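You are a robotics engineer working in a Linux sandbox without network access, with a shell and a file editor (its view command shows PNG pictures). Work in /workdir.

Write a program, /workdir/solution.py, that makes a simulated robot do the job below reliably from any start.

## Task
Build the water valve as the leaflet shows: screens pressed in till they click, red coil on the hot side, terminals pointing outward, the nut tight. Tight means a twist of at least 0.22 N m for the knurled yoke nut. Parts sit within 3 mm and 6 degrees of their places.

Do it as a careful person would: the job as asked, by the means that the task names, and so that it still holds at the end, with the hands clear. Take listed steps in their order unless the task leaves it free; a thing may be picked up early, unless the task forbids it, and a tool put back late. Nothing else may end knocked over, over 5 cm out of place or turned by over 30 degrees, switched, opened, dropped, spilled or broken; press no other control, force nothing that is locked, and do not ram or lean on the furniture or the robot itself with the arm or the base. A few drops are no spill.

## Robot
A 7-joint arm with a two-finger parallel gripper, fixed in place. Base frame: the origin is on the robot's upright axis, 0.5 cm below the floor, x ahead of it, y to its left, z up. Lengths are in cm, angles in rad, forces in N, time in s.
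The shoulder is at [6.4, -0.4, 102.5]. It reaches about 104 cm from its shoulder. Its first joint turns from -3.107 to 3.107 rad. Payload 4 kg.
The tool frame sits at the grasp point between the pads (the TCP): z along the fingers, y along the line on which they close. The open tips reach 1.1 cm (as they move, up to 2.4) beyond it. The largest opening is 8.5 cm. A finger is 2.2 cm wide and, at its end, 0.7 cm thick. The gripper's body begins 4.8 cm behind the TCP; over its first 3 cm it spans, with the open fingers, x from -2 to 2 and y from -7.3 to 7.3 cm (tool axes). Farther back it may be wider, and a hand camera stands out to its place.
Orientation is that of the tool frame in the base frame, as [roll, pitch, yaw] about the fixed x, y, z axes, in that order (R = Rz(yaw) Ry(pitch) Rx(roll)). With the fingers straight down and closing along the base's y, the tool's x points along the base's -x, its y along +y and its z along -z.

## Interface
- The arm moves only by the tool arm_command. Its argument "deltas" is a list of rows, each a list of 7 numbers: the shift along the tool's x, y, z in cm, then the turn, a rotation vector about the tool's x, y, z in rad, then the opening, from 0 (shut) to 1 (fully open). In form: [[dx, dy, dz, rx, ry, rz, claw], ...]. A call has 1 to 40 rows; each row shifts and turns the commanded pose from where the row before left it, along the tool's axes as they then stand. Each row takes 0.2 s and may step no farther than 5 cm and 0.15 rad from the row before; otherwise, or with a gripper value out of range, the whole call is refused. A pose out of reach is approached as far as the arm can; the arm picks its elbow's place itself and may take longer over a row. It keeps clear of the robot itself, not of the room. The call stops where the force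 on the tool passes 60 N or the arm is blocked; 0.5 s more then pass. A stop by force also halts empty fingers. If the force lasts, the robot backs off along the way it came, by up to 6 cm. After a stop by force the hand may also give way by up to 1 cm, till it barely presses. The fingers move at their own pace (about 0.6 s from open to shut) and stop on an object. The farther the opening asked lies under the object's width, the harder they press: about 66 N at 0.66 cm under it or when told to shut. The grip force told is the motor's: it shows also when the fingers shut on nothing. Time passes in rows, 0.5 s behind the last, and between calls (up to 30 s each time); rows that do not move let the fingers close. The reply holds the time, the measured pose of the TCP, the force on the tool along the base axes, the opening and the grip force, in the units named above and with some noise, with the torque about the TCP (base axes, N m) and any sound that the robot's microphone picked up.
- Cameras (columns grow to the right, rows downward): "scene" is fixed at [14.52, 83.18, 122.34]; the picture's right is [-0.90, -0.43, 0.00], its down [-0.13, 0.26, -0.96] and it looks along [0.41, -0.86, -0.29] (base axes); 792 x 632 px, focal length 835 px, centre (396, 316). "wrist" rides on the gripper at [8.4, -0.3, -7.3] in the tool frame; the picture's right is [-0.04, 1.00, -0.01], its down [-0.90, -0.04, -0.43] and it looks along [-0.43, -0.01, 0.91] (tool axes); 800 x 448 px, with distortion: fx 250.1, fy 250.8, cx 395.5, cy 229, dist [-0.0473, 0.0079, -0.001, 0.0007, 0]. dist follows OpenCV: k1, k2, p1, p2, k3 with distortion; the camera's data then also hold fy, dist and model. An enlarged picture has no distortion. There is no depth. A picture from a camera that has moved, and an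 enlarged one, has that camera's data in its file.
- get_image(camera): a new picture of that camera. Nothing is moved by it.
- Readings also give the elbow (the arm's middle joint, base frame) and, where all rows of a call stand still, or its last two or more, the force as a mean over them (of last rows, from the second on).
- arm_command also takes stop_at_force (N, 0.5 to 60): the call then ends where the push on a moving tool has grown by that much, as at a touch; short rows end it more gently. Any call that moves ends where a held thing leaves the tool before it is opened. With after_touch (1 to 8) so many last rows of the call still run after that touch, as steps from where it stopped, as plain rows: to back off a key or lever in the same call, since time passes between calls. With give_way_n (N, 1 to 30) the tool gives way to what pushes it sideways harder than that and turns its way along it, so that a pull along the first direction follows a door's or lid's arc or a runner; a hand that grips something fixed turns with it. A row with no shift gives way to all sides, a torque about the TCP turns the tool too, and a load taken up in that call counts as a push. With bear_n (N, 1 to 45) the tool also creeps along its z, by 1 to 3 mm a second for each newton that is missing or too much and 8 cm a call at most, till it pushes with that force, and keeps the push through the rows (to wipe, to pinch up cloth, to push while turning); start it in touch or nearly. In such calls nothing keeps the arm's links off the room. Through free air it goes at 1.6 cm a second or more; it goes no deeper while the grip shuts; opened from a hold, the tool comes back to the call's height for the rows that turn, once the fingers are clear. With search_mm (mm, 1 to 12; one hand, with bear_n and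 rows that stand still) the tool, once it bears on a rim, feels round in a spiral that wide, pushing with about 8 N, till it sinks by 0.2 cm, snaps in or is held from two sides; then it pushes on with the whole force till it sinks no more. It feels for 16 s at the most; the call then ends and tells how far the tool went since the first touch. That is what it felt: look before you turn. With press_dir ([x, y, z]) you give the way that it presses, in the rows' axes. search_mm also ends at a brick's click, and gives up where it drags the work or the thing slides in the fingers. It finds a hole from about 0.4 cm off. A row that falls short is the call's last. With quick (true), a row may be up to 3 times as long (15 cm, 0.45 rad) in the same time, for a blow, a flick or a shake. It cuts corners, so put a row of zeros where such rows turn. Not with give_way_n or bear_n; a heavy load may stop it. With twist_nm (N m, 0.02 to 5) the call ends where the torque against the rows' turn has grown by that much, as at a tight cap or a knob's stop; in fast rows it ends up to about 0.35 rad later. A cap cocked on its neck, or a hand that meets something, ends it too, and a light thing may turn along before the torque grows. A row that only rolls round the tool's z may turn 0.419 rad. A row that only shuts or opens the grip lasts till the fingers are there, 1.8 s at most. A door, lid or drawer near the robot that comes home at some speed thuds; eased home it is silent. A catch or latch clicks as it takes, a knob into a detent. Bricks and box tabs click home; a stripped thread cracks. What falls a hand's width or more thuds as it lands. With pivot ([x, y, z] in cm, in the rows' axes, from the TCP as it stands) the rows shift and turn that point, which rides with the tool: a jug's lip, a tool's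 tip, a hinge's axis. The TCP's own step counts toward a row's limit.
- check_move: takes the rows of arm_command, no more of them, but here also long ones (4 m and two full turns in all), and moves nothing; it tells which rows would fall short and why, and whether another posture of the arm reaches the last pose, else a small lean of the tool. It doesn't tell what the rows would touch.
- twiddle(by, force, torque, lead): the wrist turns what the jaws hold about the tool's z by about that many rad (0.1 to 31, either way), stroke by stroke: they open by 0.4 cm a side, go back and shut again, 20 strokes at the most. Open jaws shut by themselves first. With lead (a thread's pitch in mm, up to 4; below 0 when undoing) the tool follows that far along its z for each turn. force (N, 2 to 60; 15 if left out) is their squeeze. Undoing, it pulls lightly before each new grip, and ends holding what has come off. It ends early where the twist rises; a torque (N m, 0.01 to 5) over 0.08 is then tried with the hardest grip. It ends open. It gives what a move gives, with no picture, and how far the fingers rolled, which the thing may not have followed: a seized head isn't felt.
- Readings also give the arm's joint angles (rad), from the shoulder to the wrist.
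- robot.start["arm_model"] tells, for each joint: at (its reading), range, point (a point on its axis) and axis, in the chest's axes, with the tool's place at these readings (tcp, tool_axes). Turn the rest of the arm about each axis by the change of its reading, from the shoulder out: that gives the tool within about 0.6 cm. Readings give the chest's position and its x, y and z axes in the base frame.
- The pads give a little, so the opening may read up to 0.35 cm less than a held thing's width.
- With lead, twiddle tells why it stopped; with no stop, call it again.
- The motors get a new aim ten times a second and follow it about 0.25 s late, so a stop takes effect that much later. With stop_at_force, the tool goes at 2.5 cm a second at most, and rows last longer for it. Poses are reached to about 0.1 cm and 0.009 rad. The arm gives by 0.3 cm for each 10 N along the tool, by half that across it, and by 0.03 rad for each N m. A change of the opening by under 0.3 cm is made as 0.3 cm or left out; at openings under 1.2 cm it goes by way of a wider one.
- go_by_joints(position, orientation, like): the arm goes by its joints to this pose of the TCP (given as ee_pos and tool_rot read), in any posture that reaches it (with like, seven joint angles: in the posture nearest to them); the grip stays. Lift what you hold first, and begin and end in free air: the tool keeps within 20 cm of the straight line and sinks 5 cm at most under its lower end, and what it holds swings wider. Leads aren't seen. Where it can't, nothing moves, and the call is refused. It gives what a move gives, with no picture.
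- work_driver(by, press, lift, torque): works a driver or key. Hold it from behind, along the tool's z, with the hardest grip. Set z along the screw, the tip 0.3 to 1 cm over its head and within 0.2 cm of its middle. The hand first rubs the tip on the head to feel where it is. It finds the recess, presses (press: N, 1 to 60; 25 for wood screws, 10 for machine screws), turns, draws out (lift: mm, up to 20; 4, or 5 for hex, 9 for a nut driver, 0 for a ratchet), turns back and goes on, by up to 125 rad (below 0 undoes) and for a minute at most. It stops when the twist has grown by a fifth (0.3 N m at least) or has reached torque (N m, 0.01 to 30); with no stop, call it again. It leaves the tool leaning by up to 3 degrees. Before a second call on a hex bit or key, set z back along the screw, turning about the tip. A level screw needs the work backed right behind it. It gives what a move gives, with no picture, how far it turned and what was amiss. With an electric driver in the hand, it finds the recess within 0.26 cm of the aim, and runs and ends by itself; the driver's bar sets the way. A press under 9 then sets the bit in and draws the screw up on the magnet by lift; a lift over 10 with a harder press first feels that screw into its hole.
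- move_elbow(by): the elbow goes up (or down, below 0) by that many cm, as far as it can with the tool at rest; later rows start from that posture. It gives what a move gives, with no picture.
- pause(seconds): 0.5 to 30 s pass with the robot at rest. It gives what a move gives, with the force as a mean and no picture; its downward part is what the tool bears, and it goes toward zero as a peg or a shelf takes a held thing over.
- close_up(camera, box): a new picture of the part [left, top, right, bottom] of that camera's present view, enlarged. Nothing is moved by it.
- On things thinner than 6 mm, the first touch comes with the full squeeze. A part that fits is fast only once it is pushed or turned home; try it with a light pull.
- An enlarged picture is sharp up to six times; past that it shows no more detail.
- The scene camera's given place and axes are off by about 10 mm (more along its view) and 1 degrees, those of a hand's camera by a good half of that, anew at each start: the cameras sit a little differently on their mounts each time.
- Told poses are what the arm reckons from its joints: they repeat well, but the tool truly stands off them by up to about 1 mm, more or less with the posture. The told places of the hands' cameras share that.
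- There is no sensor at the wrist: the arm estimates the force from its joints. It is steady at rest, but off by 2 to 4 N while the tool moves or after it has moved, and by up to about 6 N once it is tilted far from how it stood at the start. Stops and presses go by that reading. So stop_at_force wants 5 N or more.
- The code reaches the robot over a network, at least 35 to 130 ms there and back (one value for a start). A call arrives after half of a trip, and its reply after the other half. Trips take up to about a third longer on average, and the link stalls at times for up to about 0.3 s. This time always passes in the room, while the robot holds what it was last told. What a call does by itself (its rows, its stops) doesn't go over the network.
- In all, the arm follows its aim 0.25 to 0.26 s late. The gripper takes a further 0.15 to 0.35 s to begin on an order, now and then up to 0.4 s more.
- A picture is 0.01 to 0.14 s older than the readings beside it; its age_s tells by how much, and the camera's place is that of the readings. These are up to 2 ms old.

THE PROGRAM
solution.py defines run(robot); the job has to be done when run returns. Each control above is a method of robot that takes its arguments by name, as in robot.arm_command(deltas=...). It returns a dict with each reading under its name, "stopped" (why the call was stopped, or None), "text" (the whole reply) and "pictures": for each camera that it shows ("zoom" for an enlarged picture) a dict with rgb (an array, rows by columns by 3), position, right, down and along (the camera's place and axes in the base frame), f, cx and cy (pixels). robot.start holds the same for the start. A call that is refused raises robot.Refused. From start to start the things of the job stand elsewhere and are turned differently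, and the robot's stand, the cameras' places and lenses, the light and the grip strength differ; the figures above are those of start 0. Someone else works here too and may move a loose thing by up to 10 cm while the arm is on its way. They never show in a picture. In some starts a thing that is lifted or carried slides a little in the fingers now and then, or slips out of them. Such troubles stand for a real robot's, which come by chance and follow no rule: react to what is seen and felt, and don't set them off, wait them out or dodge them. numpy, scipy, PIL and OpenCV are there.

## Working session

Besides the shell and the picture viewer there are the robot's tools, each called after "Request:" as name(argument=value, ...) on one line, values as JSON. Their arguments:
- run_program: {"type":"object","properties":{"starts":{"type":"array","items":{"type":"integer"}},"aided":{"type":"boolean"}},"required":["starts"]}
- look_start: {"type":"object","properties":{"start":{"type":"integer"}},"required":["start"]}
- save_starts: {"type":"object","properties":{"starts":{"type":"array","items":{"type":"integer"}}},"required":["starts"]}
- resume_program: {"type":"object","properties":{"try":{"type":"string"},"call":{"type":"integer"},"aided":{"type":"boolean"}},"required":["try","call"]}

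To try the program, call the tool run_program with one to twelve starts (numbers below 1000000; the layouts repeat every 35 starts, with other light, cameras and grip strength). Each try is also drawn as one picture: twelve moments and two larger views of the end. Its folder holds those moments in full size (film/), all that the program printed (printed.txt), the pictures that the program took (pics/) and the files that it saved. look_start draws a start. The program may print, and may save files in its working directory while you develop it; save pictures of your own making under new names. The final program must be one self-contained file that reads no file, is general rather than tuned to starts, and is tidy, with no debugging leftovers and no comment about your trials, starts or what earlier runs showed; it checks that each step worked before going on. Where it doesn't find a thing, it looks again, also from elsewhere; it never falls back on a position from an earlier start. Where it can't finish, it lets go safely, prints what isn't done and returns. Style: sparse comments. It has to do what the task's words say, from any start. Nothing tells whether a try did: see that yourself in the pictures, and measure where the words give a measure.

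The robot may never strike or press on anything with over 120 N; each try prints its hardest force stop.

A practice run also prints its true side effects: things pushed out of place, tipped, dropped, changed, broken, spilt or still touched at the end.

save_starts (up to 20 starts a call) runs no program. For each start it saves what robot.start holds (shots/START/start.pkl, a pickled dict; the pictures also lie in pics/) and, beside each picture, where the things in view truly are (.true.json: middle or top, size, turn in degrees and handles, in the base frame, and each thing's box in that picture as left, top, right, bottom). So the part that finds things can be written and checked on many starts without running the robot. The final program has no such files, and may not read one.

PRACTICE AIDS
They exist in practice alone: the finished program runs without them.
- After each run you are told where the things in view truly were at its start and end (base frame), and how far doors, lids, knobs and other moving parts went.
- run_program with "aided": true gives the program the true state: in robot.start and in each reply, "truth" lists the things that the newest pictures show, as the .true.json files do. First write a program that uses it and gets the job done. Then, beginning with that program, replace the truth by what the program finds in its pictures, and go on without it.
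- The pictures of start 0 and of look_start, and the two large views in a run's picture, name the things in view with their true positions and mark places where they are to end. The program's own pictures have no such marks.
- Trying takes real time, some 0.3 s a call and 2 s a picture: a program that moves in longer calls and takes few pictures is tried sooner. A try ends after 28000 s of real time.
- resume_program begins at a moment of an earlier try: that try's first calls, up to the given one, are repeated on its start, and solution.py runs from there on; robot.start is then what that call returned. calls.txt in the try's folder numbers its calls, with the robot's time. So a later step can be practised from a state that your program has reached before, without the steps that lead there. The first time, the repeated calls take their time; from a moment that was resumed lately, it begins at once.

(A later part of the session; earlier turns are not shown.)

```bash
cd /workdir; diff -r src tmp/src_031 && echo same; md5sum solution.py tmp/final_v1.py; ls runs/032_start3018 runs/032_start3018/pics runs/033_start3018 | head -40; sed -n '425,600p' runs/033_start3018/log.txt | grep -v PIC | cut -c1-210
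```

```text
same
153dbf8ed9ac823ee4e136a0d39051ab  solution.py
0b461d72d8b873ee3ba86687e091b51c  tmp/final_v1.py
runs/032_start3018:
calls.txt
film.png
printed.txt
solution.py

runs/033_start3018:
H.npy
cal.pkl
calls.txt
film.png
log.txt
pics.pkl
printed.txt
solution.py
start.pkl
lowered 0 [ 0.015 -0.048  0.086] [-2.7  1.2  2.3]
# 305 arm_com 2  567.3 [64.38, -5.85, 82.51] F [-2.8, 1.3, 2.2] Tz 0.12 w 1.72 0.1 q7 -1.517 el 130
# 306 arm_com 6  569.1 [64.36, -5.87, 87.08] F [-1.9, 0.1, -0.1] Tz -0.06 w 1.72 0.1 q7 -1.517 el 132
seated? ('guide', -1) 0.93 [0.021 0.012 0.008]
===== ('red coil', 1) None
grip red coil0:0.86@[55.3 -4.6 75.1] cost 12.9 5.08 w 4.773729536415795 z [ 0.129 -0.429 -0.894] x [-0.02   0.9   -0.435]
# 308 arm_com 12  576.0 [55.27, -4.6, 84.15] F [-0.8, 1.7, -0.6] Tz 0.11 w 5.52 0.0 q7 -0.361 el 135
# 310 arm_com 15  579.9 [55.28, -4.58, 84.13] F [0.2, 2.7, 0.6] Tz 0.12 w 5.52 0.1 q7 1.204 el 132
close red coil0:0.86@[55.3 -4.6 75.1] -> [red coil0:0.86@[55.2 -4.6 75.5]] red coil0:0.86@[55.2 -4.6 75.5]
grip red coil0:0.86@[55.2 -4.6 75.5] cost 11.47 4.95 w 4.773729536415795 z [ 0.25  -0.09  -0.964] x [-0.028  0.995 -0.1  ]
# 312 arm_com 7  585.8 [52.91, -3.39, 81.0] F [-1.2, 2.2, 2.2] Tz 0.05 w 5.52 0.1 q7 0.702 el 136
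# 313 arm_com 15 {'stop_at_force': 8} 589.1 [53.84, -3.68, 78.14] F [-3.6, 1.2, 4.5] Tz -0.07 w 5.57 0.0 q7 0.62 el 134 stopped in row 14: the force on the tool changed by as much as was asked; the commanded po
# 314 arm_com 5 {'stop_at_force': 8} 590.6 [53.85, -3.67, 78.12] F [-2.5, 0.4, 3.7] Tz -0.04 w 5.57 0.0 q7 0.604 el 134 stopped in row 4: the force on the tool changed by as much as was asked; the commanded pos
MISHAP the fingers met something beside the red coil
===== ('red coil', 1) the fingers met something beside the red coil
# 315 arm_com 3  591.8 [53.76, -3.66, 78.14] F [-3.4, 0.6, 2.5] Tz 0.04 w 5.57 0.1 q7 0.63 el 134
# 316 arm_com 2  593.2 [53.67, -3.67, 77.98] F [-2.3, 1.0, 1.6] Tz -0.1 w 6.56 0.0 q7 0.628 el 134
# 317 arm_com 6  595.0 [52.64, -3.27, 82.35] F [-1.8, 1.4, 1.3] Tz -0.03 w 6.56 0.1 q7 0.744 el 137
# 318 arm_com 9  597.5 [64.88, 0.6, 90.98] F [-0.4, 1.5, 3.6] Tz 0.04 w 5.57 0.0 q7 0.836 el 130
# 320 arm_com 11  600.6 [64.91, 0.6, 91.21] F [0.3, 0.4, 1.1] Tz 0.08 w 5.57 0.1 q7 1.998 el 127
seated? ('red coil', 1) 0.22 [ 0.011 -0.019  0.006]
askew? red coil3:0.27@[65.   0.8 81.6] [0.082 0.215 1.416]
# 322 arm_com 11  611.7 [64.93, 0.63, 90.66] F [-1.0, 0.2, 0.4] Tz 0.07 w 5.57 0.1 q7 0.82 el 130
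# 324 arm_com 11  614.8 [64.9, 0.55, 90.73] F [-1.2, 2.9, 1.7] Tz 0.16 w 5.57 0.0 q7 2.002 el 127
seated? ('guide', 1) 0.92 [-0.051  0.025  0.024]
# 326 arm_com 29  621.5 [64.34, -5.74, 90.72] F [-0.3, 2.4, 0.8] Tz 0.09 w 5.57 0.0 q7 -1.276 el 133
# 328 arm_com 11  624.5 [64.38, -5.73, 90.74] F [-0.9, 2.1, 1.2] Tz 0.1 w 5.57 0.1 q7 -2.424 el 133
seated? ('guide', -1) 0.93 [ 0.066 -0.013  0.059]
===== ('red coil', 1) None
grip red coil0:0.86@[55.2 -4.6 75.5] cost 11.51 4.98 w 4.773729536415795 z [ 0.25  -0.09  -0.964] x [ 0.028 -0.995  0.1  ]
# 330 arm_com 24  633.7 [55.18, -4.74, 84.57] F [-0.7, 1.6, -0.2] Tz 0.07 w 5.57 0.1 q7 0.098 el 134
# 332 arm_com 15  637.6 [55.23, -4.7, 84.59] F [-0.5, 2.2, 1.8] Tz 0.11 w 5.57 0.0 q7 -1.452 el 136
close red coil0:0.86@[55.2 -4.6 75.5] -> [red coil0:0.85@[55.2 -4.7 75.6]] red coil1:0.86@[55.2 -4.6 75.6]
grip red coil0:0.85@[55.2 -4.7 75.6] cost 11.91 5.64 w 4.773729536415795 z [ 0.261 -0.541 -0.8  ] x [-0.021  0.825 -0.565]
# 334 arm_com 34  648.9 [53.05, -1.2, 79.68] F [-0.5, 2.6, 1.7] Tz -0.46 w 5.57 0.0 q7 0.176 el 131
# 335 arm_com 15 {'stop_at_force': 8} 652.4 [53.99, -2.85, 76.85] F [-3.3, 1.2, 0.8] Tz -0.24 w 5.57 0.1 q7 0.134 el 129 stopped in row 15: the force on the tool changed by as much as was asked; the commanded p
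# 336 arm_com 4 {'stop_at_force': 8} 653.8 [54.04, -2.86, 76.79] F [-2.7, 2.7, 1.1] Tz -0.36 w 5.57 0.2 q7 0.122 el 129 stopped in row 4: the force on the tool changed by as much as was asked; the commanded pos
MISHAP the fingers met something beside the red coil
===== ('red coil', 1) the fingers met something beside the red coil
# 337 arm_com 3  655.0 [54.04, -2.85, 76.78] F [-2.6, 2.6, 1.4] Tz -0.36 w 5.57 0.0 q7 0.122 el 129
# 338 arm_com 2  656.6 [53.99, -2.79, 76.76] F [-3.7, 3.4, -0.3] Tz -0.27 w 6.56 0.0 q7 0.122 el 129 heard: pop
# 339 arm_com 6  658.4 [52.83, -0.45, 80.31] F [-1.7, 0.9, 1.8] Tz -0.28 w 6.56 0.0 q7 0.175 el 132
# 340 arm_com 13  661.7 [64.9, 0.59, 91.19] F [-0.9, 0.7, 0.7] Tz 0.02 w 5.57 0.2 q7 0.812 el 129
# 342 arm_com 11  664.8 [64.94, 0.6, 91.14] F [-1.4, 0.9, 0.0] Tz 0.04 w 5.57 0.0 q7 1.995 el 127
seated? ('red coil', 1) 0.2 [-0.015  0.022  0.002]
askew? red coil11:0.28@[64.9  0.8 81.6] [-0.015  0.23   1.427]
# 344 arm_com 11  675.6 [64.97, 0.61, 90.73] F [-0.6, 0.4, 1.6] Tz 0.09 w 5.57 0.2 q7 0.803 el 129
# 346 arm_com 11  678.6 [64.9, 0.6, 90.67] F [-0.3, 2.6, 0.7] Tz 0.02 w 5.57 0.0 q7 1.99 el 127
seated? ('guide', 1) 0.92 [-0.029  0.002  0.027]
# 348 arm_com 29  685.3 [64.4, -5.73, 90.68] F [-2.1, 1.3, 0.2] Tz 0.01 w 5.57 0.2 q7 -1.288 el 132
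# 350 arm_com 11  688.4 [64.44, -5.7, 90.64] F [-2.0, 3.5, 1.0] Tz -0.02 w 5.57 0.0 q7 -2.44 el 133
seated? ('guide', -1) 0.93 [ 0.024 -0.022  0.048]
===== ('red coil', 1) None
# 352 arm_com 20  693.2 [59.4, 1.0, 86.53] F [1.2, 2.2, -0.2] Tz 0.1 w 0.0 27.2 q7 -0.41 el 133
# 353 arm_com 23 {'stop_at_force': 7} 698.5 [59.43, 1.0, 82.69] F [-1.0, 0.0, 1.3] Tz 0.12 w 0.0 23.9 q7 -0.429 el 132 stopped in row 23: the force on the tool changed by as much as was asked; the commanded pos
# 354 arm_com 6 {'bear_n': 15, 'press_dir': [-0.001999998666666936, -0.003592638676016699, 0.9999915464406072]} 700.3 [59.47, 0.99, 82.53] F [-7.1, -0.1, 14.5] Tz 0.12 w 0.0 23.8 q7 -0.429 el 132 heard: snap
# 355 arm_com 3  701.5 [59.42, 0.99, 82.55] F [-3.7, 0.5, 6.4] Tz 0.12 w 0.0 24.0 q7 -0.428 el 132
# 356 arm_com 6  703.3 [59.38, 1.01, 86.94] F [-1.8, 1.6, 1.4] Tz -0.11 w 0.0 27.4 q7 -0.398 el 134
grip red coil0:0.85@[55.2 -4.7 75.6] cost 12.49 4.3 w 4.773729536415795 z [ 0.247  0.006 -0.969] x [ 0.025 -1.     0.   ]
# 357 arm_com 6  708.7 [55.19, -4.63, 84.53] F [-0.6, -0.1, 0.9] Tz 0.15 w 5.52 0.0 q7 0.045 el 134
# 359 arm_com 15  712.6 [55.2, -4.63, 84.53] F [-0.8, 1.3, 1.3] Tz 0.07 w 5.52 0.1 q7 -1.497 el 136
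close red coil0:0.85@[55.2 -4.7 75.6] -> [red coil0:0.86@[55.2 -4.7 75.5]] red coil1:0.87@[55.2 -4.6 75.5]
grip red coil0:0.86@[55.2 -4.7 75.5] cost 11.65 4.87 w 4.773729536415795 z [ 0.25  -0.09  -0.964] x [ 0.026 -0.995  0.1  ]
# 361 arm_com 8  718.7 [52.96, -3.33, 80.92] F [-1.4, 0.5, 1.9] Tz 0.01 w 5.52 0.2 q7 -1.726 el 138
# 362 arm_com 15 {'stop_at_force': 8} 722.0 [53.79, -3.67, 78.14] F [-1.8, 1.1, 3.9] Tz 0.09 w 5.52 0.0 q7 -1.724 el 136 stopped in row 13: the force on the tool changed by as much as was asked; the commanded p
# 363 arm_com 5 {'stop_at_force': 8} 723.2 [53.81, -3.68, 78.19] F [-2.9, 1.4, 2.2] Tz 0.01 w 5.52 0.1 q7 -1.716 el 136 stopped in row 3: the force on the tool changed by as much as was asked; the commanded pos
MISHAP the fingers met something beside the red coil
===== ('red coil', 1) the fingers met something beside the red coil
# 364 arm_com 3  724.4 [53.76, -3.63, 78.16] F [-2.4, 2.0, 2.3] Tz 0.0 w 5.52 0.6 q7 -1.712 el 136
# 365 arm_com 2  725.8 [53.65, -3.66, 78.03] F [-2.4, 4.0, -0.9] Tz -0.18 w 6.51 0.0 q7 -1.714 el 136
# 366 arm_com 6  727.6 [52.61, -3.28, 82.43] F [1.5, 3.4, -0.2] Tz -0.12 w 6.51 0.0 q7 -1.695 el 138
# 367 arm_com 25  733.3 [64.89, 0.51, 91.05] F [-1.2, 1.6, 2.0] Tz 0.12 w 5.52 0.2 q7 0.775 el 129
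# 369 arm_com 11  736.3 [64.91, 0.54, 91.03] F [-1.6, 1.8, 3.4] Tz 0.07 w 5.52 0.0 q7 1.957 el 126
seated? ('red coil', 1) 0.18 [0.003 0.016 0.006]
askew? red coil11:0.27@[64.9  0.8 81.6] [0.003 0.232 1.427]
# 371 arm_com 11  747.3 [64.89, 0.52, 90.63] F [-0.6, 0.1, 0.1] Tz 0.15 w 5.52 0.2 q7 0.759 el 128
# 373 arm_com 11  750.3 [64.86, 0.51, 90.58] F [-2.3, 2.9, 0.9] Tz 0.14 w 5.52 0.1 q7 1.951 el 125
seated? ('guide', 1) 0.92 [-0.042  0.037  0.048]
# 375 arm_com 29  757.0 [64.39, -5.82, 90.53] F [-0.9, 1.7, -0.8] Tz 0.1 w 5.52 0.0 q7 -1.342 el 132
# 377 arm_com 11  760.0 [64.38, -5.73, 90.74] F [-0.7, 0.5, -0.3] Tz 0.06 w 5.52 0.1 q7 -2.491 el 133
seated? ('guide', -1) 0.84 [ 0.002 -0.026  0.015]
===== ('red coil', 1) None
grip red coil0:0.86@[55.2 -4.7 75.5] cost 12.22 5.17 w 4.773729536415795 z [ 0.131 -0.429 -0.894] x [ 0.024 -0.9    0.435]
# 379 arm_com 24  769.4 [55.22, -4.69, 84.64] F [-0.9, 0.0, 1.0] Tz 0.08 w 5.52 0.0 q7 0.0 el 133
# 381 arm_com 15  773.2 [55.16, -4.67, 84.63] F [-1.6, 1.3, 0.9] Tz 0.17 w 5.52 0.1 q7 -1.543 el 136
close red coil0:0.86@[55.2 -4.7 75.5] -> [red coil0:0.86@[55.2 -4.7 75.6]] red coil1:0.86@[55.2 -4.6 75.5]
grip red coil0:0.86@[55.2 -4.7 75.6] cost 12.35 5.17 w 4.773729536415795 z [ 0.132 -0.428 -0.894] x [ 0.025 -0.9    0.435]
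# 383 arm_com 10  779.9 [53.63, -1.6, 80.46] F [-1.8, -0.5, 1.5] Tz -0.1 w 5.52 0.0 q7 -2.316 el 134
# 384 arm_com 15 {'stop_at_force': 8} 783.0 [54.03, -2.81, 78.03] F [-2.3, 3.5, 3.8] Tz -0.32 w 5.52 0.0 q7 -2.361 el 133 stopped in row 13: the force on the tool changed by as much as was asked; the commanded 
# 385 arm_com 6 {'stop_at_force': 8} 784.4 [54.09, -2.88, 78.02] F [-3.1, 3.6, 1.9] Tz -0.21 w 5.57 0.1 q7 -2.33 el 133 stopped in row 4: the force on the tool changed by as much as was asked; the commanded pos
MISHAP the fingers met something beside the red coil
===== ('red coil', 1) the fingers met something beside the red coil
# 386 arm_com 3  785.6 [53.99, -2.76, 78.05] F [-2.7, 1.8, 0.8] Tz -0.17 w 5.52 0.1 q7 -2.33 el 133
# 387 arm_com 2  787.0 [53.97, -2.81, 77.97] F [-3.7, 0.7, 1.0] Tz -0.04 w 6.51 0.1 q7 -2.33 el 133
# 388 arm_com 6  788.8 [53.45, -0.89, 82.03] F [-2.0, 2.2, 0.9] Tz -0.28 w 6.51 0.2 q7 -2.286 el 135
# 389 arm_com 26  794.8 [64.88, 0.57, 91.09] F [-0.9, -0.4, 2.2] Tz 0.09 w 5.52 0.2 q7 0.723 el 128
# 391 arm_com 11  797.8 [64.85, 0.61, 91.1] F [-0.5, 0.4, 1.1] Tz 0.07 w 5.52 0.1 q7 1.918 el 124
POSTURE 8.396297791121896 2.450505787121527 [-0.433, 1.038, -1.159, 1.117, 0.911, 1.484, 1.918]
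seated? ('red coil', 1) 0.2 [-0.011  0.027 -0.002]
askew? red coil11:0.27@[65.   0.1 84.3] [ 0.115 -0.517  4.058]
# 393 arm_com 11  809.2 [64.86, 0.56, 90.65] F [0.4, 0.5, 0.5] Tz 0.06 w 5.52 0.1 q7 0.71 el 127
# 395 arm_com 11  812.3 [64.84, 0.51, 90.68] F [-1.5, 1.3, -0.4] Tz 0.02 w 5.52 0.0 q7 1.915 el 124
POSTURE 8.569541314476353 2.4505057871215272 [-0.442, 1.047, -1.168, 1.127, 0.923, 1.477, 1.915]
seated? ('guide', 1) 0.92 [-0.053  0.05   0.041]
# 397 arm_com 29  819.0 [64.32, -5.82, 90.65] F [-1.7, 2.8, 1.4] Tz 0.1 w 5.52 0.1 q7 -1.41 el 132
# 399 arm_com 11  822.0 [64.34, -5.79, 90.66] F [-1.4, 2.3, -0.4] Tz -0.05 w 5.52 0.1 q7 -2.555 el 133
seated? ('guide', -1) 0.93 [ 0.021 -0.038  0.047]
===== ('red coil', 1) None
grip red coil0:0.86@[55.2 -4.7 75.6] cost 13.5 0.76 w 2.9703206004364944 z [ 0.  0. -1.] x [1.    0.028 0.   ]
# 401 arm_com 8  828.3 [55.11, -4.7, 84.52] F [-1.3, 2.8, 1.7] Tz 0.03 w 5.52 0.1 q7 -1.951 el 136
# 403 arm_com 15  832.1 [55.16, -4.69, 84.53] F [-1.9, 2.0, 0.8] Tz 0.14 w 5.52 0.1 q7 -0.389 el 132
close red coil0:0.86@[55.2 -4.7 75.6] -> [red coil0:0.86@[55.2 -4.6 75.5]] red coil0:0.87@[55.2 -4.6 75.5]
grip red coil0:0.86@[55.2 -4.6 75.5] cost 13.64 0.76 w 2.9703206004364944 z [ 0.  0. -1.] x [1.    0.024 0.   ]
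# 405 arm_com 6  838.0 [55.93, -4.63, 81.12] F [0.0, 2.3, 3.2] Tz 0.1 w 4.64 0.0 q7 -0.422 el 130
# 406 arm_com 15 {'stop_at_force': 8} 841.6 [55.88, -4.62, 77.05] F [-0.6, 3.2, 0.1] Tz 0.1 w 4.64 0.0 q7 -0.454 el 128
# 407 arm_com 2  842.6 [55.86, -4.61, 77.17] F [-1.5, 2.2, 0.6] Tz 0.02 w 4.64 0.1 q7 -0.452 el 128
# 408 arm_com 2  843.6 [55.95, -4.61, 77.17] F [-1.2, 2.2, 3.1] Tz 0.0 w 4.64 0.0 q7 -0.45 el 128
# 409 arm_com 2  845.2 [55.95, -4.61, 77.18] F [-1.1, 2.3, 3.2] Tz 0.02 w 2.97 33.5 q7 -0.45 el 128
grasp red coil 2.97 2.97 33.5
# 410 arm_com 6  847.0 [56.02, -4.64, 78.83] F [0.1, -1.0, 1.9] Tz 0.01 w 2.97 33.6 q7 -0.433 el 129
# 411 arm_com 4  848.4 [55.97, -4.66, 82.79] F [-0.9, 0.0, -0.2] Tz 0.1 w 2.97 33.6 q7 -0.401 el 131
well held? 0.16 0.15
# 412 arm_com 15  852.2 [64.79, -0.21, 87.25] F [-0.3, 1.6, -0.2] Tz 0.09 w 2.97 33.9 q7 -1.82 el 131
in hand 0.84 [ 0.007 -0.003 -0.081] [-0.001  0.003  0.   ]
well held? 0.17 0.15
# 414 arm_com 6 {'stop_at_force': 8} 854.1 [64.81, -0.18, 85.48] F [-0.4, 0.8, 0.0] Tz -0.01 w 2.97 34.0 q7 -1.822 el 130
# 415 arm_com 2  855.1 [64.77, -0.12, 85.72] F [-0.3, 0.2, 1.6] Tz 0.0 w 2.97 34.0 q7 -1.822 el 130
# 416 arm_com 2  856.1 [64.84, -0.2, 85.67] F [-1.2, 1.1, 1.8] Tz 0.02 w 2.97 33.6 q7 -1.82 el 130
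# 417 arm_com 2  857.1 [64.84, -0.2, 85.69] F [-1.1, 1.2, 1.9] Tz 0.02 w 2.97 33.8 q7 -1.82 el 130
# 418 arm_com 2  858.1 [64.78, -0.08, 85.59] F [-0.2, 2.3, 0.7] Tz 0.03 w 2.97 34.1 q7 -1.824 el 130
# 419 arm_com 37 {'stop_at_force': 7} 865.9 [64.83, -0.11, 81.94] F [-0.2, 0.9, 1.8] Tz 0.17 w 2.97 33.7 q7 -1.827 el 129 stopped in row 36: the force on the tool changed by as much as was asked; the commanded 
lowered 0 [0.01  0.038 0.15 ] [-0.2  0.9  1.8]
# 420 arm_com 2  867.5 [64.83, -0.06, 81.92] F [0.8, 2.3, -1.0] Tz 0.05 w 3.48 0.2 q7 -1.836 el 129
# 421 arm_com 6  869.3 [64.77, -0.1, 86.43] F [0.3, 2.9, 2.0] Tz 0.13 w 3.52 0.1 q7 -1.817 el 131
seated? ('red coil', 1) 0.78 [0.005 0.067 0.018]
===== ('blue coil', -1) None
grip blue coil0:0.91@[57.7 22.3 75.1] cost 0.05 0.05 w 2.9703206004364944 z [ 0.  0. -1.] x [ 0.859 -0.511  0.   ]
# 423 arm_com 24  875.0 [57.8, 22.37, 84.12] F [0.3, -0.6, 0.4] Tz 0.08 w 5.52 0.0 q7 0.377 el 125ls: cannot access 'runs/032_start3018/pics': No such file or directory
```

```bash
cd /workdir && cp tmp/final_v1.py solution.py && cmp solution.py runs/032_start3018/solution.py && echo identical_to_tested && python3 -m py_compile solution.py && grep -c "pickle\|#D\|truth" solution.py
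```

```text
identical_to_tested
0
```

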